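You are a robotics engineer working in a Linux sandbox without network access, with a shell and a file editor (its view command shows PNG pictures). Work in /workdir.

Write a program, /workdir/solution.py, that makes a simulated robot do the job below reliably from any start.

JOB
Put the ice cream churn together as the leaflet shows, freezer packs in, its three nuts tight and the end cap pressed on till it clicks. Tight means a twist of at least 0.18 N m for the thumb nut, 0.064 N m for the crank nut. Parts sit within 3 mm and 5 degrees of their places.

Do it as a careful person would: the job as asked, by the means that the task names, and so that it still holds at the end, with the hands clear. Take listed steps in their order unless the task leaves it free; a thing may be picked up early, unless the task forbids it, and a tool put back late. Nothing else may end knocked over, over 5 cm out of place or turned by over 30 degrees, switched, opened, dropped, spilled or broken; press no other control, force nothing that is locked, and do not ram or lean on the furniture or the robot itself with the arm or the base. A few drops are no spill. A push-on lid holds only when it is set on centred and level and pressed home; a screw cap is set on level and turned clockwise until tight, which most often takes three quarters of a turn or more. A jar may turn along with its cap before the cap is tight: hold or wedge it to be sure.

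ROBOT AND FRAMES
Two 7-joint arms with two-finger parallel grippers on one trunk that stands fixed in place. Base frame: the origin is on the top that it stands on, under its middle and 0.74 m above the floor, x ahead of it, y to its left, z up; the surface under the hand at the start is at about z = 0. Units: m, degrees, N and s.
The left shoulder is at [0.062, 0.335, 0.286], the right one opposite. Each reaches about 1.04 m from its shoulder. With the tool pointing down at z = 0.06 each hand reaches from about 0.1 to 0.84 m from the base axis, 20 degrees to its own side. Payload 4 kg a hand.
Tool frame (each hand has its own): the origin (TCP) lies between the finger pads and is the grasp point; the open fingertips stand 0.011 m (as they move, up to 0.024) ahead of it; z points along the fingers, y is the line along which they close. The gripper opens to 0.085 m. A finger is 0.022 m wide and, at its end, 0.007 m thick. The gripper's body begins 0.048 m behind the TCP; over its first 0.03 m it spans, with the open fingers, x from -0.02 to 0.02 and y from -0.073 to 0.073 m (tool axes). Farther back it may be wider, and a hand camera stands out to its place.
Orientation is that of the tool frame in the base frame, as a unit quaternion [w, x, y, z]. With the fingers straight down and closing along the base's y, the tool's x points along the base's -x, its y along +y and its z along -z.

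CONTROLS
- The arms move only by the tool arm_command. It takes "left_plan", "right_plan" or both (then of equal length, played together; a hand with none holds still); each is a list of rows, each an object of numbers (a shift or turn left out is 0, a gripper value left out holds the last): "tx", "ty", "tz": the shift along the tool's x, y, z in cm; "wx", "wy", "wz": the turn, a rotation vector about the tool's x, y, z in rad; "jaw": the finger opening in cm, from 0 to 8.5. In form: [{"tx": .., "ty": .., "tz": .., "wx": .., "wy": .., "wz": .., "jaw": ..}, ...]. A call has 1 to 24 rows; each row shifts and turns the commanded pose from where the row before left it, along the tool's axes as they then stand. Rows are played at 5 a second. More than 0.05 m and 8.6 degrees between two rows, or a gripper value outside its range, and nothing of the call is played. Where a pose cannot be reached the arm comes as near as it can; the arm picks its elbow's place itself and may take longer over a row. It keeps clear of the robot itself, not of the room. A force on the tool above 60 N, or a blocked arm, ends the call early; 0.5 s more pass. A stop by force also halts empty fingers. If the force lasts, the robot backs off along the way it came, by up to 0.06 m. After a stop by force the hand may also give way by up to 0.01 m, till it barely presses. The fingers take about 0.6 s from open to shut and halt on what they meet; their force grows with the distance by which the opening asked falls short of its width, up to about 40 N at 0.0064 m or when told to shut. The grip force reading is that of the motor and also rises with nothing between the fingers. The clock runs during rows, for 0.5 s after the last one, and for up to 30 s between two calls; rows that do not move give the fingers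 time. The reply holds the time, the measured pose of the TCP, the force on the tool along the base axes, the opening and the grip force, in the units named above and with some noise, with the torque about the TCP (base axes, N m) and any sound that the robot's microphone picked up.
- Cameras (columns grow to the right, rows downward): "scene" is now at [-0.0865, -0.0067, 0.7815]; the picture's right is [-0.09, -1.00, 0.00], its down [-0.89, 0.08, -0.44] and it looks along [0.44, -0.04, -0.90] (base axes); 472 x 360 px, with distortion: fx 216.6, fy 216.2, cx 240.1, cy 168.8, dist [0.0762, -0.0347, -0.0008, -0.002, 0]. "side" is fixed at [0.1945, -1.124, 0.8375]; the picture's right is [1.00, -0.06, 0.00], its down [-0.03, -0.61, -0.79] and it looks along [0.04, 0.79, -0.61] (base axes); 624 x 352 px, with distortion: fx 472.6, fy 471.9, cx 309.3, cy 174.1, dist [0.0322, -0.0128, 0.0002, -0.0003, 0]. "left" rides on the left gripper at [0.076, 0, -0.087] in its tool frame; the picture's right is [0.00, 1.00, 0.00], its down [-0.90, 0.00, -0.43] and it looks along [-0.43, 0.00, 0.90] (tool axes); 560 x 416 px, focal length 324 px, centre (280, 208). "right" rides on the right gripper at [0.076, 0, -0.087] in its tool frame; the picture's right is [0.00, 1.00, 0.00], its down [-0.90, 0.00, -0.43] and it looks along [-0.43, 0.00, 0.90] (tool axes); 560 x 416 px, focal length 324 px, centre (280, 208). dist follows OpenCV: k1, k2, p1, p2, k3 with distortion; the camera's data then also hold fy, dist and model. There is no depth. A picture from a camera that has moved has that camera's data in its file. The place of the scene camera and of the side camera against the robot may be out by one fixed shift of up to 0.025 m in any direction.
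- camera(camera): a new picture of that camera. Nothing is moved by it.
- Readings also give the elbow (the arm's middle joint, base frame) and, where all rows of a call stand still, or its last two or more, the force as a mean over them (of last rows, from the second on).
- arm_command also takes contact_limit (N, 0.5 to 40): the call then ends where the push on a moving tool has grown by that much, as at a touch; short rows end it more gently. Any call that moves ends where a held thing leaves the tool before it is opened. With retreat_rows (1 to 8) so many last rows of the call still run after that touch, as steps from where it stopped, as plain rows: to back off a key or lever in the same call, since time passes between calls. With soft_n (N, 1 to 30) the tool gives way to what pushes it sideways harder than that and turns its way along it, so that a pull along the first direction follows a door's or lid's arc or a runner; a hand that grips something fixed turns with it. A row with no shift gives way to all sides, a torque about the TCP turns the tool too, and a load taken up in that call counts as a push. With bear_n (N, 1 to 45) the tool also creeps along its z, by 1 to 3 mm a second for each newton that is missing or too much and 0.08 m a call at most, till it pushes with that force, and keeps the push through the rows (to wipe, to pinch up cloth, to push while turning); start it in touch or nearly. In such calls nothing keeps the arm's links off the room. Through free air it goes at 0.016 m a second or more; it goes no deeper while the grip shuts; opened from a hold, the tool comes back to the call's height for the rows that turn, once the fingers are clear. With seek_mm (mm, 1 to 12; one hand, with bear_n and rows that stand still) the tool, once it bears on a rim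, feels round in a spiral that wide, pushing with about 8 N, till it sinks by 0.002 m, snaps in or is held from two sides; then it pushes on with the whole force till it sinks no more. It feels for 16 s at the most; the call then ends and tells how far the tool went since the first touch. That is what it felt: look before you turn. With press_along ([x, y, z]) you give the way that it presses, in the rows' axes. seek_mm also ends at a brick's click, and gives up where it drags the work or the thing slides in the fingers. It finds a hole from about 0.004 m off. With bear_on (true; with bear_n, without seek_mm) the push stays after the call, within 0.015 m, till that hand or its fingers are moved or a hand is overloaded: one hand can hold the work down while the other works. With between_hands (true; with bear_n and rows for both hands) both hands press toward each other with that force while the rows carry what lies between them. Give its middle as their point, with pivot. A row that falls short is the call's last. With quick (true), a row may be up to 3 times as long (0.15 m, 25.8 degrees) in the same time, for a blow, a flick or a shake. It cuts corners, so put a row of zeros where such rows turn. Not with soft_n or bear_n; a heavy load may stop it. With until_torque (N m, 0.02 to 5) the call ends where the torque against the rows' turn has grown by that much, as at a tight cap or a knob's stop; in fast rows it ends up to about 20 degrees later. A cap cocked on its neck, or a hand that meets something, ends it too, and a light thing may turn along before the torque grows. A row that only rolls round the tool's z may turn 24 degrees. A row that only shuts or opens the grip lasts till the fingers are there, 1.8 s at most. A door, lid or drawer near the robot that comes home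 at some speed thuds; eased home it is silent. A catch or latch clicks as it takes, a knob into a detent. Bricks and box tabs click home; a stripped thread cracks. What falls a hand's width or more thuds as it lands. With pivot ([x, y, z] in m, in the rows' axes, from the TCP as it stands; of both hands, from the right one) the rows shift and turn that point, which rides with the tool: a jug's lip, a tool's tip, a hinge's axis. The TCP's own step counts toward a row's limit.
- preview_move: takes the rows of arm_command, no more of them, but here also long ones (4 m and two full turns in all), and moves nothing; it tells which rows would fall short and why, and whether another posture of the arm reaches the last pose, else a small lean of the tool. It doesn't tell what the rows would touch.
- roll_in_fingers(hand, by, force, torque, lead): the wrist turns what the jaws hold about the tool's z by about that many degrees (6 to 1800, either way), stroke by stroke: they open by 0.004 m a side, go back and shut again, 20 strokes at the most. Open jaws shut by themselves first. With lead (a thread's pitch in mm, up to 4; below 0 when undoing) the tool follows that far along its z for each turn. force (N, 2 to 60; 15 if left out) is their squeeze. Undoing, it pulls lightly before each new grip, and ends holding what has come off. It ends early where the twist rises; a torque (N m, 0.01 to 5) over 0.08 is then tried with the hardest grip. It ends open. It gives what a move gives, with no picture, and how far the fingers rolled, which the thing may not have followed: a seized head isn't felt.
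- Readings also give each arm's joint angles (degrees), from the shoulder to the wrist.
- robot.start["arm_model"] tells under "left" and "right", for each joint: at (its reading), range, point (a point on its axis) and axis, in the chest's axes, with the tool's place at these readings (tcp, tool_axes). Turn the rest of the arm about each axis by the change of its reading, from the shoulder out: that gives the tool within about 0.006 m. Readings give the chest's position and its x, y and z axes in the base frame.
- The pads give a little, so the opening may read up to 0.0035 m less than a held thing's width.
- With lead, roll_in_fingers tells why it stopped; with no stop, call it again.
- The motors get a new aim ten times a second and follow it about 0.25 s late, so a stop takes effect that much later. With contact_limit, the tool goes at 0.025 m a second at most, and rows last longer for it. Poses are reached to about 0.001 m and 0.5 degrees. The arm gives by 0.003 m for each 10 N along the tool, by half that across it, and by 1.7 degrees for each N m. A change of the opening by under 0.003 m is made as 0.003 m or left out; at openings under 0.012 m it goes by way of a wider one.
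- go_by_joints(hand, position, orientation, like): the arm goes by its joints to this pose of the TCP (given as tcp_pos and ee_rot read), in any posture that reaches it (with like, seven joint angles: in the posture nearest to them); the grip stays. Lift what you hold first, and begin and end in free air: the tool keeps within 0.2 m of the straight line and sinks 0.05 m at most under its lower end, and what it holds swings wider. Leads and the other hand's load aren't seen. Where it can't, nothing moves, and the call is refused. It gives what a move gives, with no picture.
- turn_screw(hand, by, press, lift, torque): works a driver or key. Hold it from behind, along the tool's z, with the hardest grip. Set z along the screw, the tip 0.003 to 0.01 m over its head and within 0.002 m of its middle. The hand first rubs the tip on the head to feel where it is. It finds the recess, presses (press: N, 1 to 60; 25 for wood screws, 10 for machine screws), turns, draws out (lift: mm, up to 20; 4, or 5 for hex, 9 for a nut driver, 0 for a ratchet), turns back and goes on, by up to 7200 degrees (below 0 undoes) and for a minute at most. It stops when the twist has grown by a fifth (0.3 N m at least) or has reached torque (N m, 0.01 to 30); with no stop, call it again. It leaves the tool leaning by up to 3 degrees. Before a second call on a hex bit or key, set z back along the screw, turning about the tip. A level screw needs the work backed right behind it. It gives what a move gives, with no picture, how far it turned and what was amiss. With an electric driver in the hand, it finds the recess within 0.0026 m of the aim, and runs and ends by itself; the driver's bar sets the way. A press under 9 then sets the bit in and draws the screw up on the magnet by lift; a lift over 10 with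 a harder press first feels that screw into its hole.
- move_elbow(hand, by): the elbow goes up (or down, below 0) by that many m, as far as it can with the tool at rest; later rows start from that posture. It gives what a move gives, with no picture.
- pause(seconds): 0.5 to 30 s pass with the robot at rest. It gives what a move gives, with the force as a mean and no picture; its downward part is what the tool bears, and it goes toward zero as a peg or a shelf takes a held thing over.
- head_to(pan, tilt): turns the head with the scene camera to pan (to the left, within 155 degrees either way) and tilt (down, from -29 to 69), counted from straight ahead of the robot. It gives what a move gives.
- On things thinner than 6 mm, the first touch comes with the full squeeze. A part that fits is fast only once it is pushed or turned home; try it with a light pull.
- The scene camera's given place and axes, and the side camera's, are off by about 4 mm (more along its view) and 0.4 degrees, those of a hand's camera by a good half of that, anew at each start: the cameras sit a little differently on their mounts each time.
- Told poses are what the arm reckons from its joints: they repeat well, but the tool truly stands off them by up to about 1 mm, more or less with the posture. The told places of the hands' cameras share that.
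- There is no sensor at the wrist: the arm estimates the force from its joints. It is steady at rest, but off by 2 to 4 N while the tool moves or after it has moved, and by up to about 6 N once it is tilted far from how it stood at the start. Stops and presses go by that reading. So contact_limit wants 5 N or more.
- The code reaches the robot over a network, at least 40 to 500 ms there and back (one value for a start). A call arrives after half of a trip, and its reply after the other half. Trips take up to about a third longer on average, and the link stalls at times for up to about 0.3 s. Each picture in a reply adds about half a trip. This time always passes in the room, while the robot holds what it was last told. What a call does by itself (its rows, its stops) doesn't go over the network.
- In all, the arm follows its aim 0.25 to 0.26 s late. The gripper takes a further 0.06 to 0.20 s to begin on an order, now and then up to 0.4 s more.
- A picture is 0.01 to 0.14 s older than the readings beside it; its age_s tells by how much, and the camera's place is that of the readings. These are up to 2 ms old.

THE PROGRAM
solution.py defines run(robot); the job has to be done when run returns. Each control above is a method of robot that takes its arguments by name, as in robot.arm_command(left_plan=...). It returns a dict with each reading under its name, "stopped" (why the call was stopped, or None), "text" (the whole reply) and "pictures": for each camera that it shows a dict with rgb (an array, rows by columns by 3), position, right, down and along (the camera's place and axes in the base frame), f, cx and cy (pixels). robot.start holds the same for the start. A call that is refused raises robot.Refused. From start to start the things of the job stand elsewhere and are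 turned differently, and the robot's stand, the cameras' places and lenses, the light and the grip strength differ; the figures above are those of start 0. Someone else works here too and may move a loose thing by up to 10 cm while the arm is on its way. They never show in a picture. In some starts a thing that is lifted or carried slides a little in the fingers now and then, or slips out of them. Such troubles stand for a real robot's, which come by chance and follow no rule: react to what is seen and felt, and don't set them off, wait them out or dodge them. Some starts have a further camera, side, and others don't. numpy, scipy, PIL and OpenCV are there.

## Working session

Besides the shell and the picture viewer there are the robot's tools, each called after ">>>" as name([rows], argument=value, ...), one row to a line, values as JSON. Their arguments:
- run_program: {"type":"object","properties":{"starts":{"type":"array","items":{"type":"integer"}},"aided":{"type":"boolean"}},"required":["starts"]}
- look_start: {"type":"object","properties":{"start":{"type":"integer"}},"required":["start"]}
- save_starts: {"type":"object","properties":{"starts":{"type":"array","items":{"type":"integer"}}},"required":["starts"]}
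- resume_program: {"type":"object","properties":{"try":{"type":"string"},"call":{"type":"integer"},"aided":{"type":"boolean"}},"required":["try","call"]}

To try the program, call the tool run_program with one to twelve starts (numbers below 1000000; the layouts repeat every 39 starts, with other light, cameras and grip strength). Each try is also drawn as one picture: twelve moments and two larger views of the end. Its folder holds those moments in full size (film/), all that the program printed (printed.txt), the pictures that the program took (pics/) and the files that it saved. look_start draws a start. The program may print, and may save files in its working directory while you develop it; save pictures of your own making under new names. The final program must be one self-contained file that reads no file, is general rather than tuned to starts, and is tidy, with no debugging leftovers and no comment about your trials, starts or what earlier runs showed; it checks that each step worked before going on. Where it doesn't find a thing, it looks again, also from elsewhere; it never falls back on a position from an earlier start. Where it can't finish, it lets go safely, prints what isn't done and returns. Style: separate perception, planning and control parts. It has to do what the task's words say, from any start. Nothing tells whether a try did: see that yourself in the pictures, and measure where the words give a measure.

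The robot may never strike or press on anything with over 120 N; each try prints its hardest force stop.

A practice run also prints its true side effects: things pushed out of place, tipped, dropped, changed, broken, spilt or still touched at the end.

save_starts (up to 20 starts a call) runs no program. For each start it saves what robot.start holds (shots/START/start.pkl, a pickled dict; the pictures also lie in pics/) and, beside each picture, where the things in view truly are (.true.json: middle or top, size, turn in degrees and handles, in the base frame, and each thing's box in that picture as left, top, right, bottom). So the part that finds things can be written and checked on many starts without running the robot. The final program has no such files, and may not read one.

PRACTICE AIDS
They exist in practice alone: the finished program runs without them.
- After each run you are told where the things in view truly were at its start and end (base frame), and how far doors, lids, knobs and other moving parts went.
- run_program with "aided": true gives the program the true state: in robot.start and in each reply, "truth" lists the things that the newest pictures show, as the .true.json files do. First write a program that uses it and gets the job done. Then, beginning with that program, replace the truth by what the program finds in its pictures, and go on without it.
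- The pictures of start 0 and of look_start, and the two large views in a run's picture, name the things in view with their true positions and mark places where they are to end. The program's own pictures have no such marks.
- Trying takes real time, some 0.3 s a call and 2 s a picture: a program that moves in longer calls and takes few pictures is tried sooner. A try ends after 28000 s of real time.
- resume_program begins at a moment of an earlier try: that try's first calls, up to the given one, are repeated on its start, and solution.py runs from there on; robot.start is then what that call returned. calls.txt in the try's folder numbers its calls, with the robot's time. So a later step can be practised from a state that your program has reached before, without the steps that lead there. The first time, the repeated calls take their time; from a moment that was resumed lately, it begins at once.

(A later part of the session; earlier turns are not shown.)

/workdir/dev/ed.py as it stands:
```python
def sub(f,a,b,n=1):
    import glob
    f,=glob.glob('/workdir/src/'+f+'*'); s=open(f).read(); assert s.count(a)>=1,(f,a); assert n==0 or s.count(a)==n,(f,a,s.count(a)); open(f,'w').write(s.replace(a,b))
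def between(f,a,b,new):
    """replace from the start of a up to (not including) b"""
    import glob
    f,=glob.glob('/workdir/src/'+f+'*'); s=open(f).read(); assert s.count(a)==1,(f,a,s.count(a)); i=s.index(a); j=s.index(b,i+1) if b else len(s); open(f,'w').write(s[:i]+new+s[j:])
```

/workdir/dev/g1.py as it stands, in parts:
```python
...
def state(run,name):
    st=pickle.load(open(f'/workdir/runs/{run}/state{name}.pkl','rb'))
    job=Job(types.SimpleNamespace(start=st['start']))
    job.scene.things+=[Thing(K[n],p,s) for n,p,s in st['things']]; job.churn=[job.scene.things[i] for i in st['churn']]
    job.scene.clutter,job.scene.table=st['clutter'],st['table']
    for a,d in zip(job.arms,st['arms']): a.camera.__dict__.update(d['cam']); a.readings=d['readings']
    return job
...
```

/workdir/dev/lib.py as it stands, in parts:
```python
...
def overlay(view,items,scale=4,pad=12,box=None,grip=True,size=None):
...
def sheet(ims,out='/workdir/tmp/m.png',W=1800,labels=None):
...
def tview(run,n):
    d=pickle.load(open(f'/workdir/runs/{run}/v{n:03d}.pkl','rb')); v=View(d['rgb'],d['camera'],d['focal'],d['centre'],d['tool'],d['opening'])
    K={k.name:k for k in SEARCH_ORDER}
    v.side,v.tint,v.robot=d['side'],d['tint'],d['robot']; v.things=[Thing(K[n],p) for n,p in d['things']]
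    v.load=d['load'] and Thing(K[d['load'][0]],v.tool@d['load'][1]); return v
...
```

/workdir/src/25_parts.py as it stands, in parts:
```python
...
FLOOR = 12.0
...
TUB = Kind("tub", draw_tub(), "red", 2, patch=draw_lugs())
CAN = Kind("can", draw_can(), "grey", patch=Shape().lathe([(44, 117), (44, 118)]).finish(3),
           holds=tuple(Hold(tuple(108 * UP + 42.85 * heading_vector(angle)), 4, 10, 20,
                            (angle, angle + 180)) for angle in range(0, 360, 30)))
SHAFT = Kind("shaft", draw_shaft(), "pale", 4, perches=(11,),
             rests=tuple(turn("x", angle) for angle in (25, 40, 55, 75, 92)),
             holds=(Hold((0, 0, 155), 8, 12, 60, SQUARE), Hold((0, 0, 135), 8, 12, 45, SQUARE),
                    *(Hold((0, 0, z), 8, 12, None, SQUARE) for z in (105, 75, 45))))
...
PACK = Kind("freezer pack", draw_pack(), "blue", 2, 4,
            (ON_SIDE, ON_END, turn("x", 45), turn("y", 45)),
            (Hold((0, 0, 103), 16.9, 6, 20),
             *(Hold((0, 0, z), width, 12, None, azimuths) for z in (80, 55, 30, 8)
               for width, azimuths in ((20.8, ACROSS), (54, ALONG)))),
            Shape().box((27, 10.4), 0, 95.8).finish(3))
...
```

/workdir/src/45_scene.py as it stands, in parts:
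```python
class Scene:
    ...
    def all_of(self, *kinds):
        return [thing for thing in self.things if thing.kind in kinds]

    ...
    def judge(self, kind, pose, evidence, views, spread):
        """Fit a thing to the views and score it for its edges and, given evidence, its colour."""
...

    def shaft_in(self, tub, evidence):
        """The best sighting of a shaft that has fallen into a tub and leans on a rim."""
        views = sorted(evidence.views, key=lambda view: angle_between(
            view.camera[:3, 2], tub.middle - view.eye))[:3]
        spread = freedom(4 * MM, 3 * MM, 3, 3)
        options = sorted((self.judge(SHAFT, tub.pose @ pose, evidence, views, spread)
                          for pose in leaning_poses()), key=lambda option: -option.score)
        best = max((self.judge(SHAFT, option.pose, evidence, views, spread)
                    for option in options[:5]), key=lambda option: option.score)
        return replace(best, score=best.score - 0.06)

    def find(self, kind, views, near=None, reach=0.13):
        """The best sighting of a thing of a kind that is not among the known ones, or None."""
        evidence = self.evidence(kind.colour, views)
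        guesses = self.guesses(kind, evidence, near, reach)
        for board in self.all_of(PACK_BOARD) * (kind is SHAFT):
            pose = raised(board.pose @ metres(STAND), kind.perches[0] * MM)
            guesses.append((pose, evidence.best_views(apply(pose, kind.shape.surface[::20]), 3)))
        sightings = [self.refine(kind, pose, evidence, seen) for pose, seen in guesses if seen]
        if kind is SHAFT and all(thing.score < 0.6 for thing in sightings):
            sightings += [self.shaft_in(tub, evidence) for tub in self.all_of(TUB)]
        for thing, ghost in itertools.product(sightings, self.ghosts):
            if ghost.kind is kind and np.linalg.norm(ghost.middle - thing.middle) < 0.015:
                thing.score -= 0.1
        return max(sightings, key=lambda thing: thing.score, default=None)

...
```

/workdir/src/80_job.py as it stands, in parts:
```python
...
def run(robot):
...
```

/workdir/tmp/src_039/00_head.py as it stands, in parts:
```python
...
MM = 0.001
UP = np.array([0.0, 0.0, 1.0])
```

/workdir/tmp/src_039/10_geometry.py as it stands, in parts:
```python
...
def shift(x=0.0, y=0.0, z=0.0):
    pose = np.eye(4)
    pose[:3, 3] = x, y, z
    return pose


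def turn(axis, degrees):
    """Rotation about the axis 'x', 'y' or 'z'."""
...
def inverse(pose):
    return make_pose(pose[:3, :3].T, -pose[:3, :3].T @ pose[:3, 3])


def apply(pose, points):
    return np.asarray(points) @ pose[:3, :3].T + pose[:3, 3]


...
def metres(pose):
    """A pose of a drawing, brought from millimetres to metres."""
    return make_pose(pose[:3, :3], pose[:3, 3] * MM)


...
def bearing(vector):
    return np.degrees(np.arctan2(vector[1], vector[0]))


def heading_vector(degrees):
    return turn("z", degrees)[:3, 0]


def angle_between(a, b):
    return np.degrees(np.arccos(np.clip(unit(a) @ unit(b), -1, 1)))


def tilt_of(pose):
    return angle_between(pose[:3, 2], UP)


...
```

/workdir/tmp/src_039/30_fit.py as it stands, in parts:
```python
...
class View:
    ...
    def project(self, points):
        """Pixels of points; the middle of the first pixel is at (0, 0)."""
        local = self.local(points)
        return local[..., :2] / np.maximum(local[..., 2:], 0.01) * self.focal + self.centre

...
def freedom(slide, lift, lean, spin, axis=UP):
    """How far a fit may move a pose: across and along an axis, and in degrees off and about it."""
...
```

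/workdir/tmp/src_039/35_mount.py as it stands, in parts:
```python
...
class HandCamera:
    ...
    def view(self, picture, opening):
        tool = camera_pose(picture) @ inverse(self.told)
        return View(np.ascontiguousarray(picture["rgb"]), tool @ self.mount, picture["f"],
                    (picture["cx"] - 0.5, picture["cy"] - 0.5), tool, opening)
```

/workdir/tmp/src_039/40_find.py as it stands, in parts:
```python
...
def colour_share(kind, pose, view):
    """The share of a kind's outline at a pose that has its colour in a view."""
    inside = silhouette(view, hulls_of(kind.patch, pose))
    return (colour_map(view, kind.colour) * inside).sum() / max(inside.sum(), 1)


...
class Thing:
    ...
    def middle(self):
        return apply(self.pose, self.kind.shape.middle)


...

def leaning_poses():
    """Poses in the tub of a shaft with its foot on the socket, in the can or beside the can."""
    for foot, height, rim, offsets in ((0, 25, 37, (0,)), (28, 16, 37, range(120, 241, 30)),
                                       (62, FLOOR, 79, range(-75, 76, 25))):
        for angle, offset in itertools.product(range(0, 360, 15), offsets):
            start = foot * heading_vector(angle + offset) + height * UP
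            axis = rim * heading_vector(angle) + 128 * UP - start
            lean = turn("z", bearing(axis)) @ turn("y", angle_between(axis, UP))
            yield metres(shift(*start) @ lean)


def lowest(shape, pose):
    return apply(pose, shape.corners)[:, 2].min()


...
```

```bash
cd /workdir; rm -rf tmp/src_040; cp -r src tmp/src_040; cd dev; export OMP_NUM_THREADS=1 OPENBLAS_NUM_THREADS=1; python - <<'E'
from ed import *
between('40','def leaning_poses():','def lowest(','''def leaning_shafts():
    """Poses of a shaft with its foot on the socket, in the can or beside it, against a rim."""
    for foot, height, rim, offsets in ((0, 25, 37, (0,)), (28, 16, 37, range(120, 241, 30)),
                                       (62, FLOOR, 79, range(-75, 76, 25))):
        for offset in offsets:
            start = foot * heading_vector(offset) + height * UP
            axis = np.array([rim, 0, 128]) - start
            yield shift(*start) @ turn("z", bearing(axis)) @ turn("y", angle_between(axis, UP))


# How a part may stand that has fallen into the tub, but for a turn about the tub's axis (mm).
STRANDED = {
    SHAFT: list(leaning_shafts()),
    CAN: [shift(out, 0, FLOOR + lift) @ turn("y", -lean)
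          for out, lift, lean in ((3, 3, 4), (14, 11.5, 15), (24, 11.5, 15), (30, 23, 0))],
    PACK: [shift(62.5, 0, 55 + height) @ turn("x", lean) @ shift(z=-55) @ turn("z", 90)
           for height, lean in ((FLOOR, 0), (35, 0), (26, 15), (26, -15), (20, 28), (20, -28))],
}


''')
between('45','    def shaft_in(','    def find(','''    def stranded(self, kind, tub, views):
        """The best sighting of a part that has fallen into a tub, by its edges alone."""
        views = sorted(views, key=lambda view: angle_between(view.camera[:3, 2],
                                                             tub.middle - view.eye))[:3]
        spread = freedom(4 * MM, 3 * MM, 3, 3)
        options = [Thing(kind, tub.pose @ turn("z", angle) @ metres(pose))
                   for pose in STRANDED[kind] for angle in range(0, 360, 15)]
        for count in (len(options), 5):
            options = [self.judge(kind, option.pose, None, views, spread)
                       for option in options[:count]]
            for option, known in itertools.product(options, self.all_of(kind)):
                option.score *= np.linalg.norm(option.middle - known.middle) > 0.04
            options.sort(key=lambda option: -option.score)
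        return replace(options[0], score=options[0].score - 0.06)

''')
sub('45','''        if kind is SHAFT and all(thing.score < 0.6 for thing in sightings):
            sightings += [self.shaft_in(tub, evidence) for tub in self.all_of(TUB)]
''','''        if kind in STRANDED and all(thing.score < 0.55 for thing in sightings):
            sightings += [self.stranded(kind, tub, views) for tub in self.all_of(TUB)
                          if near is None or np.hypot(*(near - tub.middle)[:2]) < reach]
''')
sub('25','''42.85 * heading_vector(angle)), 4, 10, 20,''','''42.85 * heading_vector(angle)), 4, 20, 20,''')
E
cat > t5.py <<'E'
from g1 import *
ims=[];lab=[]
def test(run,ns,kind,remove=False):
    views=[tview(run,n) for n in ns]; sc=state(run,'01').scene; sc.things=views[0].things
    t0=time.process_time(); t=sc.stranded(kind,sc.all_of(TUB)[0],views)
    print(run,ns,kind.name,apply(inverse(sc.all_of(TUB)[0].pose),t.middle),'tilt %.0f score %.2f'%(tilt_of(t.pose),t.score),[round(float(colour_share(kind,t.pose,v)),2) for v in views],'%.0fs'%(time.process_time()-t0),flush=True)
    for v in views[:4]:
        u=v.project(sc.all_of(TUB)[0].middle[None])[0].astype(int); box=np.r_[np.clip(u-110,0,[340,196]),np.clip(u+110,220,[560,416])]
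        ims.append(overlay(v,[t.body],scale=1.8,box=box)); lab.append(run[4:]+' %.2f'%t.score)
if __name__=='__main__':
    test('040_start330',range(17,21),CAN)
    test('040_start330',range(17,21),PACK)
    test('040_start330',range(1,13),CAN) if 0 else 0
    sheet(ims,labels=lab,W=1620)
E
python t5.py; grep -A3 "DROP freezer" ../runs/038_start241/log.txt ../runs/038_start237/log.txt | cut -c18-150; grep -h "found.*shaft" ../runs/03[3-6]*/log.txt -H | cut -c1-140
```

```text
040_start330 range(17, 21) can [-0.0012  0.0001  0.0814] tilt 17 score 0.75 [0.96, 1.0, 1.0, 0.96] 4s
040_start330 range(17, 21) freezer pack [-0.049  -0.0394  0.066 ] tilt 7 score 0.45 [0.0, 0.0, 0.02, 0.0] 4s
241/log.txt:  DROP freezer pack [329.7 171.0 282.3] tilt 0.355
241/log.txt-  # 280 arm_ l {} F [0.1 1.0 -1.1]  heard: thud
241/log.txt-  TROUBLE 280 v56 let fall
241/log.txt-  TROUBLE 352 v88 the freezer pack is nowhere to be seen

241/log.txt:  DROP freezer pack [420.6 307.5 216.5] tilt 0.191
241/log.txt-  TROUBLE 385 v92 let fall
241/log.txt-  found v96 freezer pack [474.6 334.6 18.0] tilt 89.9 0.686
241/log.txt-== step 9 freezer pack call 395 t 718 real 832 rss 279

237/log.txt:  DROP freezer pack [357.8 544.8 254.5] tilt 0.237
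237/log.txt-  # 350 arm_ l {} F [1.0 -0.5 0.4]  heard: thud
237/log.txt-  TROUBLE 350 v104 let fall
237/log.txt-  found v108 freezer pack [357.4 544.3 62.8] tilt 0.000375 0.7

237/log.txt:  DROP freezer pack [267.6 -204.4 115.8] tilt 0.107
237/log.txt-  TROUBLE 556 v156 let fall
237/log.txt-  found v160 freezer pack [267.4 -204.4 54.8] tilt 5.84e-05 0.729
237/log.txt-== step 9 freezer pack call 566 t 1067 real 1340 rss 282
../runs/034_start242/log.txt:  found v26 shaft [427.2 43.2 58.6] tilt 52.9 0.553
../runs/034_start242/log.txt:  found v64 shaft [422.4 17.0 70.4] tilt 41.2 0.451
../runs/034_start242/log.txt:  found v104 shaft [418.2 -4.5 31.3] tilt 75.2 0.499
../runs/034_start242/log.txt:  found v140 shaft [425.4 28.3 28.7] tilt 74.4 0.501
../runs/034_start242/log.txt:  found v178 shaft [418.5 -2.0 59.8] tilt 56.1 0.46
../runs/034_start242/log.txt:  found v184 shaft [439.6 43.4 55.8] tilt 52.5 0.626
../runs/034_start246/log.txt:  found v22 shaft [437.7 419.1 15.0] tilt 92 0.875
```

View /workdir/tmp/m.png

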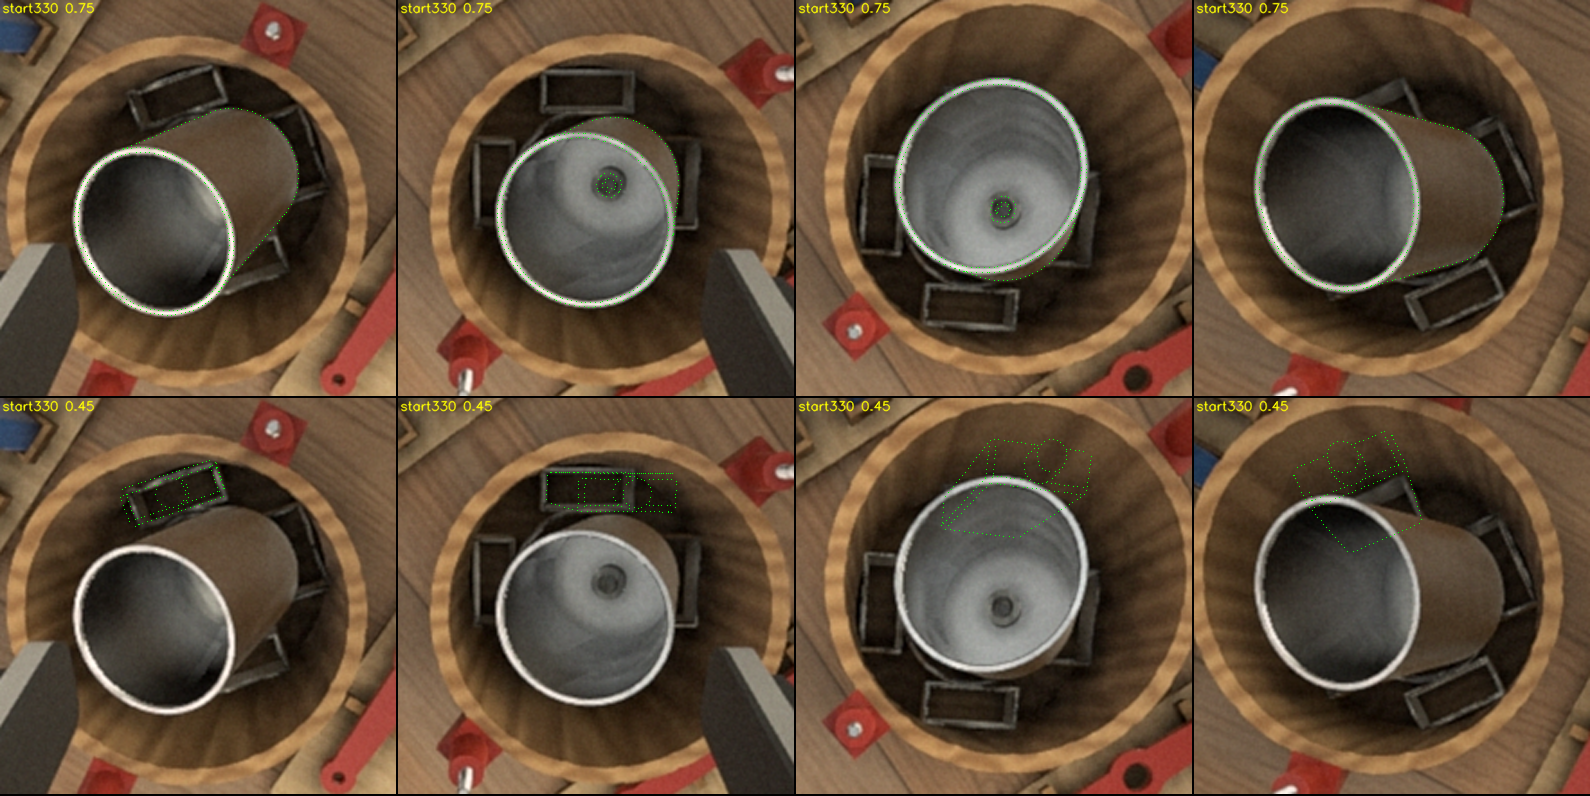

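```bash
cd /workdir; diff -r tmp/src_040 src; wc -l src/*; cat dev/t5.py
```

```text
diff -r tmp/src_040/25_parts.py src/25_parts.py
172c172
<            holds=tuple(Hold(tuple(108 * UP + 42.85 * heading_vector(angle)), 4, 10, 20,
---
>            holds=tuple(Hold(tuple(108 * UP + 42.85 * heading_vector(angle)), 4, 20, 20,
diff -r tmp/src_040/40_find.py src/40_find.py
212,213c212,213
< def leaning_poses():
<     """Poses in the tub of a shaft with its foot on the socket, in the can or beside the can."""
---
> def leaning_shafts():
>     """Poses of a shaft with its foot on the socket, in the can or beside it, against a rim."""
216,220c216,229
<         for angle, offset in itertools.product(range(0, 360, 15), offsets):
<             start = foot * heading_vector(angle + offset) + height * UP
<             axis = rim * heading_vector(angle) + 128 * UP - start
<             lean = turn("z", bearing(axis)) @ turn("y", angle_between(axis, UP))
<             yield metres(shift(*start) @ lean)
---
>         for offset in offsets:
>             start = foot * heading_vector(offset) + height * UP
>             axis = np.array([rim, 0, 128]) - start
>             yield shift(*start) @ turn("z", bearing(axis)) @ turn("y", angle_between(axis, UP))
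> 
> 
> # How a part may stand that has fallen into the tub, but for a turn about the tub's axis (mm).
> STRANDED = {
>     SHAFT: list(leaning_shafts()),
>     CAN: [shift(out, 0, FLOOR + lift) @ turn("y", -lean)
>           for out, lift, lean in ((3, 3, 4), (14, 11.5, 15), (24, 11.5, 15), (30, 23, 0))],
>     PACK: [shift(62.5, 0, 55 + height) @ turn("x", lean) @ shift(z=-55) @ turn("z", 90)
>            for height, lean in ((FLOOR, 0), (35, 0), (26, 15), (26, -15), (20, 28), (20, -28))],
> }
diff -r tmp/src_040/45_scene.py src/45_scene.py
196,199c196,199
<     def shaft_in(self, tub, evidence):
<         """The best sighting of a shaft that has fallen into a tub and leans on a rim."""
<         views = sorted(evidence.views, key=lambda view: angle_between(
<             view.camera[:3, 2], tub.middle - view.eye))[:3]
---
>     def stranded(self, kind, tub, views):
>         """The best sighting of a part that has fallen into a tub, by its edges alone."""
>         views = sorted(views, key=lambda view: angle_between(view.camera[:3, 2],
>                                                              tub.middle - view.eye))[:3]
201,205c201,209
<         options = sorted((self.judge(SHAFT, tub.pose @ pose, evidence, views, spread)
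<                           for pose in leaning_poses()), key=lambda option: -option.score)
<         best = max((self.judge(SHAFT, option.pose, evidence, views, spread)
<                     for option in options[:5]), key=lambda option: option.score)
<         return replace(best, score=best.score - 0.06)
---
>         options = [Thing(kind, tub.pose @ turn("z", angle) @ metres(pose))
>                    for pose in STRANDED[kind] for angle in range(0, 360, 15)]
>         for count in (len(options), 5):
>             options = [self.judge(kind, option.pose, None, views, spread)
>                        for option in options[:count]]
>             for option, known in itertools.product(options, self.all_of(kind)):
>                 option.score *= np.linalg.norm(option.middle - known.middle) > 0.04
>             options.sort(key=lambda option: -option.score)
>         return replace(options[0], score=options[0].score - 0.06)
215,216c219,221
<         if kind is SHAFT and all(thing.score < 0.6 for thing in sightings):
<             sightings += [self.shaft_in(tub, evidence) for tub in self.all_of(TUB)]
---
>         if kind in STRANDED and all(thing.score < 0.55 for thing in sightings):
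>             sightings += [self.stranded(kind, tub, views) for tub in self.all_of(TUB)
>                           if near is None or np.hypot(*(near - tub.middle)[:2]) < reach]
    18 src/00_head.py
   231 src/10_geometry.py
    58 src/20_shapes.py
   211 src/25_parts.py
   194 src/30_fit.py
    43 src/35_mount.py
   265 src/40_find.py
   303 src/45_scene.py
    74 src/50_kinematics.py
   206 src/55_space.py
   507 src/60_grasp.py
   184 src/70_arm.py
   302 src/75_worker.py
   389 src/80_job.py
  2985 total
from g1 import *
ims=[];lab=[]
def test(run,ns,kind,remove=False):
    views=[tview(run,n) for n in ns]; sc=state(run,'01').scene; sc.things=views[0].things
    t0=time.process_time(); t=sc.stranded(kind,sc.all_of(TUB)[0],views)
    print(run,ns,kind.name,apply(inverse(sc.all_of(TUB)[0].pose),t.middle),'tilt %.0f score %.2f'%(tilt_of(t.pose),t.score),[round(float(colour_share(kind,t.pose,v)),2) for v in views],'%.0fs'%(time.process_time()-t0),flush=True)
    for v in views[:4]:
        u=v.project(sc.all_of(TUB)[0].middle[None])[0].astype(int); box=np.r_[np.clip(u-110,0,[340,196]),np.clip(u+110,220,[560,416])]
        ims.append(overlay(v,[t.body],scale=1.8,box=box)); lab.append(run[4:]+' %.2f'%t.score)
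if __name__=='__main__':
    test('040_start330',range(17,21),CAN)
    test('040_start330',range(17,21),PACK)
    test('040_start330',range(1,13),CAN) if 0 else 0
    sheet(ims,labels=lab,W=1620)
```

```bash
cd /workdir; cat src/45_scene.py; sed -n 1,120p src/40_find.py
```

```text
class Scene:
    """What is known to be on the table."""

    MIDDLE, HALF = np.array([0.32, 0.0, 0.0]), np.array([0.42, 0.9])
    SURE, LIKELY = 0.5, 0.42

    def __init__(self):
        self.things, self.clutter, self.ghosts, self.dents = [], [], [], []
        self.grid = Grid(self.MIDDLE, self.HALF, 3 * MM)
        self.table = np.ones(self.grid.size, np.uint8)

    def all_of(self, *kinds):
        return [thing for thing in self.things if thing.kind in kinds]

    def admit(self, thing):
        """Add a stray thing; should it lie on the cloth, a hand may dent that to take it."""
        self.things.append(thing)
        self.dents.append(thing.middle)
        return thing

    @property
    def wall(self):
        """How far ahead the wall is, before which the leaflet stands."""
        return min((leaflet.middle[0] + 0.09 for leaflet in self.all_of(LEAFLET)), default=0.7)

    def floor(self, points):
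        """Height of the table or of a board under points."""
        heights = np.zeros(points.shape[:-1])
        for board in self.all_of(*BOARDS):
            local = apply(inverse(board.pose), points)[..., :2]
            heights[(abs(local) < board.kind.shape.high[:2]).all(-1)] = BOARD * MM
        return heights

    def is_level(self, point, radius):
        """Whether no edge of a board runs within radius of a point."""
        ring = np.array([heading_vector(angle) for angle in range(0, 360, 30)])
        return np.ptp(self.floor(point + radius * ring)) == 0

    def in_rack(self, thing):
        """Whether a small thing is caught in one of the racks of the freezer packs."""
        racks = [board.pose @ metres(rack) for board in self.all_of(PACK_BOARD) for rack in RACKS]
        return thing.kind.compact and any(
            (abs(apply(inverse(rack), thing.middle)[:2]) < [0.016, 0.032]).all() for rack in racks)

    def on_table(self, point, radius):
        """Whether the table goes on for radius all round a point."""
        ring = point + radius * np.array([heading_vector(angle) for angle in range(0, 360, 45)])
        cells = ((ring - self.grid.corner)[:, 1::-1] / self.grid.cell).astype(int)
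        inside = (cells >= 0).all() and (cells < self.grid.size).all()
        return inside and self.table[tuple(cells.T)].all()

    def evidence(self, colour, views):
        """Evidence of a colour beside the known things; a board hides only other boards.

        Colours that are unlike those of the racks or of the cloth are told there, too.
        """
        hulls = [hull for thing in self.things if thing.kind not in BOARDS
                 for hull in hulls_of(*thing.body)]
        if colour not in ("yellow", "green", "blue"):
            hulls += [hull for board in self.all_of(*BOARDS)
                      for hull in hulls_of(*board.body)[colour != "plywood":]]
            hulls += self.clutter * (colour != "red")
        return Evidence(colour, views, hulls, self.grid, self.table)

    def outline_table(self, views):
        """Find how far the table goes and where cloth lies on it."""
        wood = (self.evidence("wood", views).share(self.grid) > 0.6).astype(np.uint8)
        wood = cv2.morphologyEx(wood, cv2.MORPH_OPEN, np.ones((9, 9), np.uint8))
        hull = fill_hulls(self.grid.size, [np.argwhere(wood)[:, ::-1]])
        self.table = cv2.erode(hull, np.ones((5, 5), np.uint8))
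        cloth = (self.evidence("teal", views).share(self.grid) > 0.45).astype(np.uint8)
        cloth = cv2.dilate(cv2.erode(cloth, np.ones((9, 9), np.uint8)), np.ones((13, 13), np.uint8))
        for outline in cv2.findContours(cloth, cv2.RETR_EXTERNAL, cv2.CHAIN_APPROX_SIMPLE)[0]:
            foot = np.array([self.grid.point(row, column) for column, row in outline[:, 0]])
            self.clutter.append(np.r_[foot, 0.8 * foot + 0.2 * foot.mean(0) + 0.04 * UP])

    def spots(self, kind, evidence, near, reach):
        """Likely places of a kind: where its colour shows from all sides at its height."""
        patch, cell = kind.patch, self.grid.cell
        size = np.clip(np.sort(np.ptp(patch.hulls[0], axis=0))[1], 0.015, 0.2) / cell
        allowed, apart = self.table, int(size + patch.radius / cell / 2)
        if near is not None:
            centre = ((near - self.grid.corner)[:2] / cell).astype(int).tolist()
            allowed = allowed & cv2.circle(0 * allowed, centre, int(reach / cell), 1, -1)
        found = []
        for height in {round(apply(set_on(kind.shape, rest, 0.004), patch.middle)[2] / 0.015)
                       for rest in kind.rests}:
            grid = Grid(self.MIDDLE + 0.015 * height * UP, self.HALF, cell)
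            share = evidence.share(grid) ** 2
            blobs = cv2.GaussianBlur(share, (0, 0), size / 4)
            blobs = (blobs - 0.7 * kind.loose * cv2.blur(share, (int(3 * size),) * 2)) * allowed
            for _ in range(5):
                row, column = np.unravel_index(blobs.argmax(), blobs.shape)
                found.append((blobs[row, column], grid.point(row, column)))
                cv2.circle(blobs, (int(column), int(row)), apart, 0, -1)
        found.sort(key=lambda spot: -spot[0])
        spots = []
        for value, point in found:
            if value > max(0.2 * found[0][0], 0.02) and all(
                    np.linalg.norm(point - other) > 0.02 for other in spots):
                spots.append(point)
        return spots[:6]

    def settle(self, shape, pose):
        """The pose in which a shape comes to rest if it only tips and sinks."""
        centre = apply(pose, shape.centre)
        points = apply(pose, np.r_[shape.corners, shape.surface]) - centre
        points = points[points[:, 2] < points[:, 2].min() + 0.022]
        points = points[::len(points) // 900 + 1]
        axes = np.array([heading_vector(angle) for angle in range(0, 360, 15)] + [np.zeros(3)])
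        tip, step = np.eye(3), np.radians(2)
        for _ in range(40):
            tips = Rotation.from_rotvec(axes * step).as_matrix() @ tip
            moved = points @ tips.transpose(0, 2, 1)
            heights = (self.floor(centre + moved) - moved[..., 2]).max(1)
            if heights.min() < heights[-1] - 1e-6:
                tip = tips[heights.argmin()]
            elif (step := step / 2) < 0.002:
                break
        pose = make_pose(tip, np.r_[centre[:2], heights.min()]) @ shift(*-centre) @ pose
        return levelled(pose) if tilt_of(pose) < 2 else pose

    def resting(self, kind, pose):
        """Distinct poses near a given one in which a thing can rest."""
        if not kind.loose or kind is TUB:
            return [set_on(kind.shape, levelled(pose), 0)]
        poses = []
        level = self.is_level(apply(pose, kind.shape.middle), kind.shape.radius + 0.004)
        for x, y in [(0, 0)] + [(3, 3), (-3, 3), (3, -3), (-3, -3)] * (not level):
            rest = self.settle(kind.shape, shift(x * MM, y * MM) @ pose)
            rest = shift(-x * MM, -y * MM) @ rest
            if all(abs(rest - other)[2] @ [10, 10, 0, 400] > 1 for other in poses):
                poses.append(rest)
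        upright = [levelled(other) for other in [pose, *poses] if tilt_of(other) < 20]
        return poses + [set_on(kind.shape, other, perch * MM)
                        for other in upright[:1] for perch in kind.perches]

    def judge(self, kind, pose, evidence, views, spread):
        """Fit a thing to the views and score it for its edges and, given evidence, its colour."""
        blockers = [thing.body for thing in self.things
                    if thing.kind.loose and gap(thing.pose, pose) < 0.25]
        fit = fit_shape(kind.shape, pose, views, spread, blockers)
        mirrors = kind is SHAFT and tilt_of(pose) < 60
        match = fit.support * (fit.count > 60) if evidence is None else max(
            evidence.match(kind.patch, fit.pose, views), mirrors * fit.support)
        return Thing(kind, fit.pose, np.sqrt(match * fit.support) - doubt(kind, fit.pose, views))

    def refine(self, kind, pose, evidence, views):
        """The thing that fits the views best near a pose; resting poses are preferred."""
        slack = np.clip(kind.shape.radius / 15, 3 * MM, 8 * MM)
        lean = np.clip(0.3 / kind.shape.radius, 2, 10)
        spin = min(lean, 8) if kind.turns or tilt_of(pose) > 10 else 0.01
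        free = self.judge(kind, pose, evidence, views, freedom(slack, slack, lean, spin))
        if self.in_rack(free):
            return self.judge(kind, free.pose, evidence, views, freedom(slack, slack, lean, spin))
        low = lowest(kind.shape, free.pose)
        propped = low > (-3 * MM if tilt_of(free.pose) > 4 else self.floor(free.middle) + 4 * MM)
        options = [free] if propped and kind.loose and kind is not TUB else []
        free.score -= 0.15 * (len(views) == 1)
        starts = [free.pose, pose] if tilt_of(pose) < 1 and tilt_of(free.pose) > 5 else [free.pose]
        for rest in [rest for start in starts for rest in self.resting(kind, start)]:
            loose = 0.01 if tilt_of(rest) < 1 else 1
            spread = freedom(slack, loose * 0.7 * MM, loose * 2, spin)
            options.append(self.judge(kind, rest, evidence, views, spread))
            options[-1].score += 0.03
        return max(options, key=lambda option: option.score)

    def guesses(self, kind, evidence, near, reach):
        """Rough poses for a kind, each with the views that show it best."""
        guesses, spots = [], self.spots(kind, evidence, near, reach)
        if kind is TUB:
            poses = [shift(*(a + b)[:2] / 2) @ turn("z", bearing(a - b))
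                     for a, b in itertools.combinations(spots, 2)
                     if abs(np.linalg.norm(a - b) - gap(*STUDS) * MM) < 0.03]
            return [(pose, evidence.best_views(apply(pose, kind.shape.coarse), 3))
                    for pose in poses]
        for spot in spots:
            level = self.floor(spot) * kind.loose
            poses = guess_poses(kind, evidence, spot, level)
            if poses and not kind.loose:
                poses = guess_poses(kind, evidence, apply(poses[0], kind.patch.middle), level)
            kept = []
            for pose in poses:
                alike = sum(np.allclose(pose[2, :3], other[2, :3]) for other in kept)
                if alike < 2 and not (kind is SHAFT and tilt_of(pose) < 20):
                    kept.append(pose)
            for pose in kept[:7]:
                if views := evidence.best_views(apply(pose, kind.patch.surface[::20]), 3):
                    match = evidence.match(kind.patch, pose, views) - 0.04 * tilt_of(pose) / 90
                    guesses.append((match, pose, views))
        guesses.sort(key=lambda guess: -guess[0])
        return [guess[1:] for guess in guesses[:6] if guess[0] > max(0.6 * guesses[0][0], 0.15)]

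    def stranded(self, kind, tub, views):
        """The best sighting of a part that has fallen into a tub, by its edges alone."""
        views = sorted(views, key=lambda view: angle_between(view.camera[:3, 2],
                                                             tub.middle - view.eye))[:3]
        spread = freedom(4 * MM, 3 * MM, 3, 3)
        options = [Thing(kind, tub.pose @ turn("z", angle) @ metres(pose))
                   for pose in STRANDED[kind] for angle in range(0, 360, 15)]
        for count in (len(options), 5):
            options = [self.judge(kind, option.pose, None, views, spread)
                       for option in options[:count]]
            for option, known in itertools.product(options, self.all_of(kind)):
                option.score *= np.linalg.norm(option.middle - known.middle) > 0.04
            options.sort(key=lambda option: -option.score)
        return replace(options[0], score=options[0].score - 0.06)

    def find(self, kind, views, near=None, reach=0.13):
        """The best sighting of a thing of a kind that is not among the known ones, or None."""
        evidence = self.evidence(kind.colour, views)
        guesses = self.guesses(kind, evidence, near, reach)
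        for board in self.all_of(PACK_BOARD) * (kind is SHAFT):
            pose = raised(board.pose @ metres(STAND), kind.perches[0] * MM)
            guesses.append((pose, evidence.best_views(apply(pose, kind.shape.surface[::20]), 3)))
        sightings = [self.refine(kind, pose, evidence, seen) for pose, seen in guesses if seen]
        if kind in STRANDED and all(thing.score < 0.55 for thing in sightings):
            sightings += [self.stranded(kind, tub, views) for tub in self.all_of(TUB)
                          if near is None or np.hypot(*(near - tub.middle)[:2]) < reach]
        for thing, ghost in itertools.product(sightings, self.ghosts):
            if ghost.kind is kind and np.linalg.norm(ghost.middle - thing.middle) < 0.015:
                thing.score -= 0.1
        return max(sightings, key=lambda thing: thing.score, default=None)

    def stock(self, views):
        """Add all that the views show and that is not known yet; doubtful things go last."""
        for least in (0.55, self.LIKELY):
            for kind in SEARCH_ORDER:
                for _ in range(kind.count - len(self.all_of(kind))):
                    thing = self.find(kind, views)
                    small = kind.shape.radius < 0.05
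                    if not thing or thing.score < (least if small else self.LIKELY):
                        break
                    self.things.append(thing)
        for board, bridge in itertools.product(self.all_of(BRIDGE_BOARD), self.all_of(BRIDGE)):
            if apply(inverse(board.pose), bridge.middle)[1] < 0:
                board.pose = board.pose @ turn("z", 180)

    def tumbled(self, thing, evidence, views):
        """A compact thing in the attitude that fits the views best at its place."""
        kind, level = thing.kind, self.floor(thing.middle)
        poses = [set_on(kind.shape, centred(kind.shape, attitude, thing.middle), level)
                 for attitude in attitudes(kind)]
        spread = freedom(2.5 * MM, 1 * MM, 4, 8)
        options = sorted((self.judge(kind, pose, evidence, views, spread) for pose in poses),
                         key=lambda option: -option.score)
        best = max((self.refine(kind, option.pose, evidence, views) for option in options[:3]),
                   key=lambda option: option.score)
        return best if best.score > thing.score + 0.02 else thing

    def update(self, thing, views, reach=0.13):
        """Look for a known thing at its pose, then round it; returns whether it was seen.

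        Where it mirrors others or stands in front of them, clear edges at its pose will do.
        """
        self.things.remove(thing)
        evidence = self.evidence(thing.kind.colour, views)
        seen = self.refine(thing.kind, thing.pose, evidence, views)
        if seen.score < 0.55:
            outline = self.refine(thing.kind, thing.pose, None, views)
            if outline.score > max(seen.score + 0.15, 0.64):
                seen, evidence = outline, None
        if seen.score < 0.62 or gap(seen.pose, thing.pose) > 4 * MM:
            other = self.find(thing.kind, views, thing.middle, reach)
            seen = other if other and other.score > seen.score else seen
        if thing.kind.compact:
            seen = self.tumbled(seen, evidence, views)
        self.things.append(thing)
        expected = np.linalg.norm(seen.middle - thing.middle) < 4 * MM
        if seen.score < (self.LIKELY if expected else self.SURE):
            return False
        thing.pose, thing.score = seen.pose, seen.score
        return True


def fit_in_hand(kind, hold, pose, view, blockers):
    """Fit a gripped part, which can have slid and swung between the pads, a compact one far."""
    axes = view.tool[:3, :3]
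    pivot = apply(pose, kind.shape.middle if kind.compact else np.array(hold.point) * MM)
    free_spin = kind.turns and (len(hold.azimuths) > 4 or kind is BRIDGE)
    angles = np.radians([0.5, 0.8 if kind is CRANK else 3, 2 if free_spin else 0.2])

    def fit(swung, wider):
        start = shift(*pivot) @ nudge(np.r_[0, 0, 0, np.radians(swung) * axes[:, 1]])
        start = start @ shift(*-pivot) @ pose
        lever = apply(start, kind.shape.middle) - pivot
        spins = np.c_[axes[:, :2], start[:3, 2]] * angles
        spread = np.block([[axes * [2 * MM, 0.3 * MM, 2 * MM], np.cross(spins.T, lever).T],
                           [np.zeros((3, 3)), spins]])
        found = fit_shape(kind.shape, start, [view], wider * spread, blockers)
        against = wrong_end(kind, found.pose, [view]) if kind.compact else abs(swung) / 400
        return replace(found, support=found.support - against)

    best = fit(0, 1)
    others = [fit(0, 3)]
    if kind.compact:
        others += [fit(swung, 2) for swung in range(20, 360, 20)]
    elif max(best.support, others[0].support) < 0.58:
        others += [fit(swung, 2) for swung in (12, -12, 24, -24, 36, -36, 48, -48)]
    other = max(others, key=lambda other: other.support)
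    return other if other.support > best.support + 0.06 else best


# ======================================================================================
# Perception: finding things by colour, outline and edges
# ======================================================================================

def ramp(values, start, end):
    return np.clip((values - start) / (end - start), 0, 1)


def neutral(a, b):
    return ramp(a + b, -0.14, -0.28) * ramp(a + b, -0.8, -0.65)


COLOURS = {
    "wood": lambda a, b, light, dip: ramp(np.hypot(a + 0.03, b), 0.2, 0.13),
    "print": lambda a, b, light, dip: ramp(np.hypot(a + 0.03, b), 0.13, 0.2),
    "plywood": lambda a, b, light, dip: ramp(a - b, -0.035, -0.07)
    * ramp(np.hypot(a, b), 0.2, 0.14),
    "grey": lambda a, b, light, dip: neutral(a, b),
    "pale": lambda a, b, light, dip: neutral(a, b) * ramp(light, -0.7, -0.3),
    "black": lambda a, b, light, dip: neutral(a - 0.08, b) * ramp(light, -0.2, -0.5)
    * ramp(dip, 0.15, 0.4),
    "brown": lambda a, b, light, dip: ramp(1.5 * a - 0.5 * b, 0.05, 0.11) * ramp(a - b, 0.3, 0.2)
    * ramp(dip, 0.0, 0.15),
    "red": lambda a, b, light, dip: ramp(a - b, 0.2, 0.4),
    "yellow": lambda a, b, light, dip: ramp(b - a, 0.22, 0.42) * ramp(a, -0.3, -0.2),
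    "green": lambda a, b, light, dip: ramp(a, -0.25, -0.45) * ramp(b - 0.25 * a, -0.04, 0.06),
    "blue": lambda a, b, light, dip: ramp(a + b, -0.5, -0.75) * ramp(b - 0.25 * a, -0.16, -0.24),
    "teal": lambda a, b, light, dip: ramp(a, -0.35, -0.5)
    * ramp(abs(b - 0.25 * a + 0.11), 0.11, 0.07),
}


def tones(rgb):
    """Red against green, green against blue and brightness, all as logarithms."""
    logs = np.log(cv2.GaussianBlur(rgb.astype(np.float32), (0, 0), 0.6) + 4)
    return cv2.transform(logs, np.float32([[1, -1, 0], [0, 1, -1], [1 / 3, 1 / 3, 1 / 3]]))


def table_tint(views):
    """The commonest warm tint in pictures of the table, which sets a camera's white balance."""
    tints = np.concatenate([tones(view.rgb)[::4, ::4, :2].reshape(-1, 2) for view in views])
    counts, a, b = np.histogram2d(*tints.T, bins=50, range=[(0.1, 0.45), (0.1, 0.45)])
    row, column = np.unravel_index(cv2.GaussianBlur(counts, (0, 0), 2).argmax(), counts.shape)
    return np.median(tints[np.linalg.norm(tints - [a[row], b[column]], axis=1) < 0.04], axis=0)


@lru_cache(maxsize=60)
def colour_map(view, colour):
    """How much each pixel of a view has a colour, from 0 to 1, measured against the table."""
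    a, b, light = cv2.split(tones(view.rgb) - np.float32([*view.tint, 0]))
    wood = np.hypot(a + 0.04, b) < 0.1
    light -= np.median(light[wood] if wood.mean() > 0.02 else light)
    width = int(0.035 * view.focal / max(view.eye[2] - 0.02, 0.1)) | 1
    dip = cv2.morphologyEx(light, cv2.MORPH_BLACKHAT, np.ones((width, width), np.uint8))
    return COLOURS[colour](a, b, light, dip).astype(np.float32)


def fill_hulls(size, outlines):
    mask = np.zeros(size, np.uint8)
    for outline in outlines:
        corners = (np.clip(outline, -30000, 30000) * 16).astype(np.int32)
        cv2.fillConvexPoly(mask, cv2.convexHull(corners), 1, shift=4)
    return mask


def piece_ahead(view, hull):
    """The piece of a convex point set that lies in front of a camera."""
    depth = view.local(hull)[:, 2] - 0.02
    front, back = np.nonzero(np.outer(depth > 0, depth <= 0))
    share = depth[front] / (depth[front] - depth[back])
    return np.r_[hull[depth > 0], hull[front] + share[:, None] * (hull[back] - hull[front])]


def silhouette(view, hulls, grow=0):
    """Mask of convex point sets in a view."""
    pieces = [piece_ahead(view, hull) for hull in hulls]
    mask = fill_hulls(view.rgb.shape[:2], [view.project(piece) for piece in pieces if len(piece)])
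    return cv2.dilate(mask, np.ones((2 * grow + 1, 2 * grow + 1), np.uint8))


def hulls_of(shape, pose):
    return [apply(pose, hull) for hull in shape.hulls]


class Grid:
    """Square cells in a level plane about a middle point; columns run along x and rows along y."""

    def __init__(self, middle, half, cell):
        counts = np.ceil(np.broadcast_to(half, 2) / cell).astype(int)
        self.cell, self.size = cell, tuple(2 * counts[::-1] + 1)
        self.corner = np.array(middle, float) - np.r_[counts * cell, 0]

    def point(self, row, column):
        return self.corner + np.array([column, row, 0]) * self.cell

    def peak(self, values):
        return self.point(*np.unravel_index(values.argmax(), values.shape))

    def _mapping(self, view):
        rays = view.camera[:3, :3].T @ np.c_[np.eye(3)[:, :2] * self.cell, self.corner - view.eye]
        return np.r_[rays[:2] * view.focal + np.outer(view.centre, rays[2]), rays[2:]]

    def sample(self, view, image):
        """An image of a view, laid onto the plane."""
        return cv2.warpPerspective(image, self._mapping(view), self.size[::-1],
                                   flags=cv2.INTER_LINEAR | cv2.WARP_INVERSE_MAP)

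    def show(self, view, values):
        """Values of the cells as they appear in a view."""
        return cv2.warpPerspective(values, self._mapping(view), view.rgb.shape[1::-1])

    def shadow(self, hulls, eye):
        """The cells that convex point sets cover as seen from the eye."""
        rays = [hull - eye for hull in hulls]
        cast = [eye + ray * (self.corner[2] - eye[2]) / np.minimum(ray[:, 2:], -0.02)
                for ray in rays]
        return fill_hulls(self.size, [(hull - self.corner)[:, :2] / self.cell for hull in cast])
```

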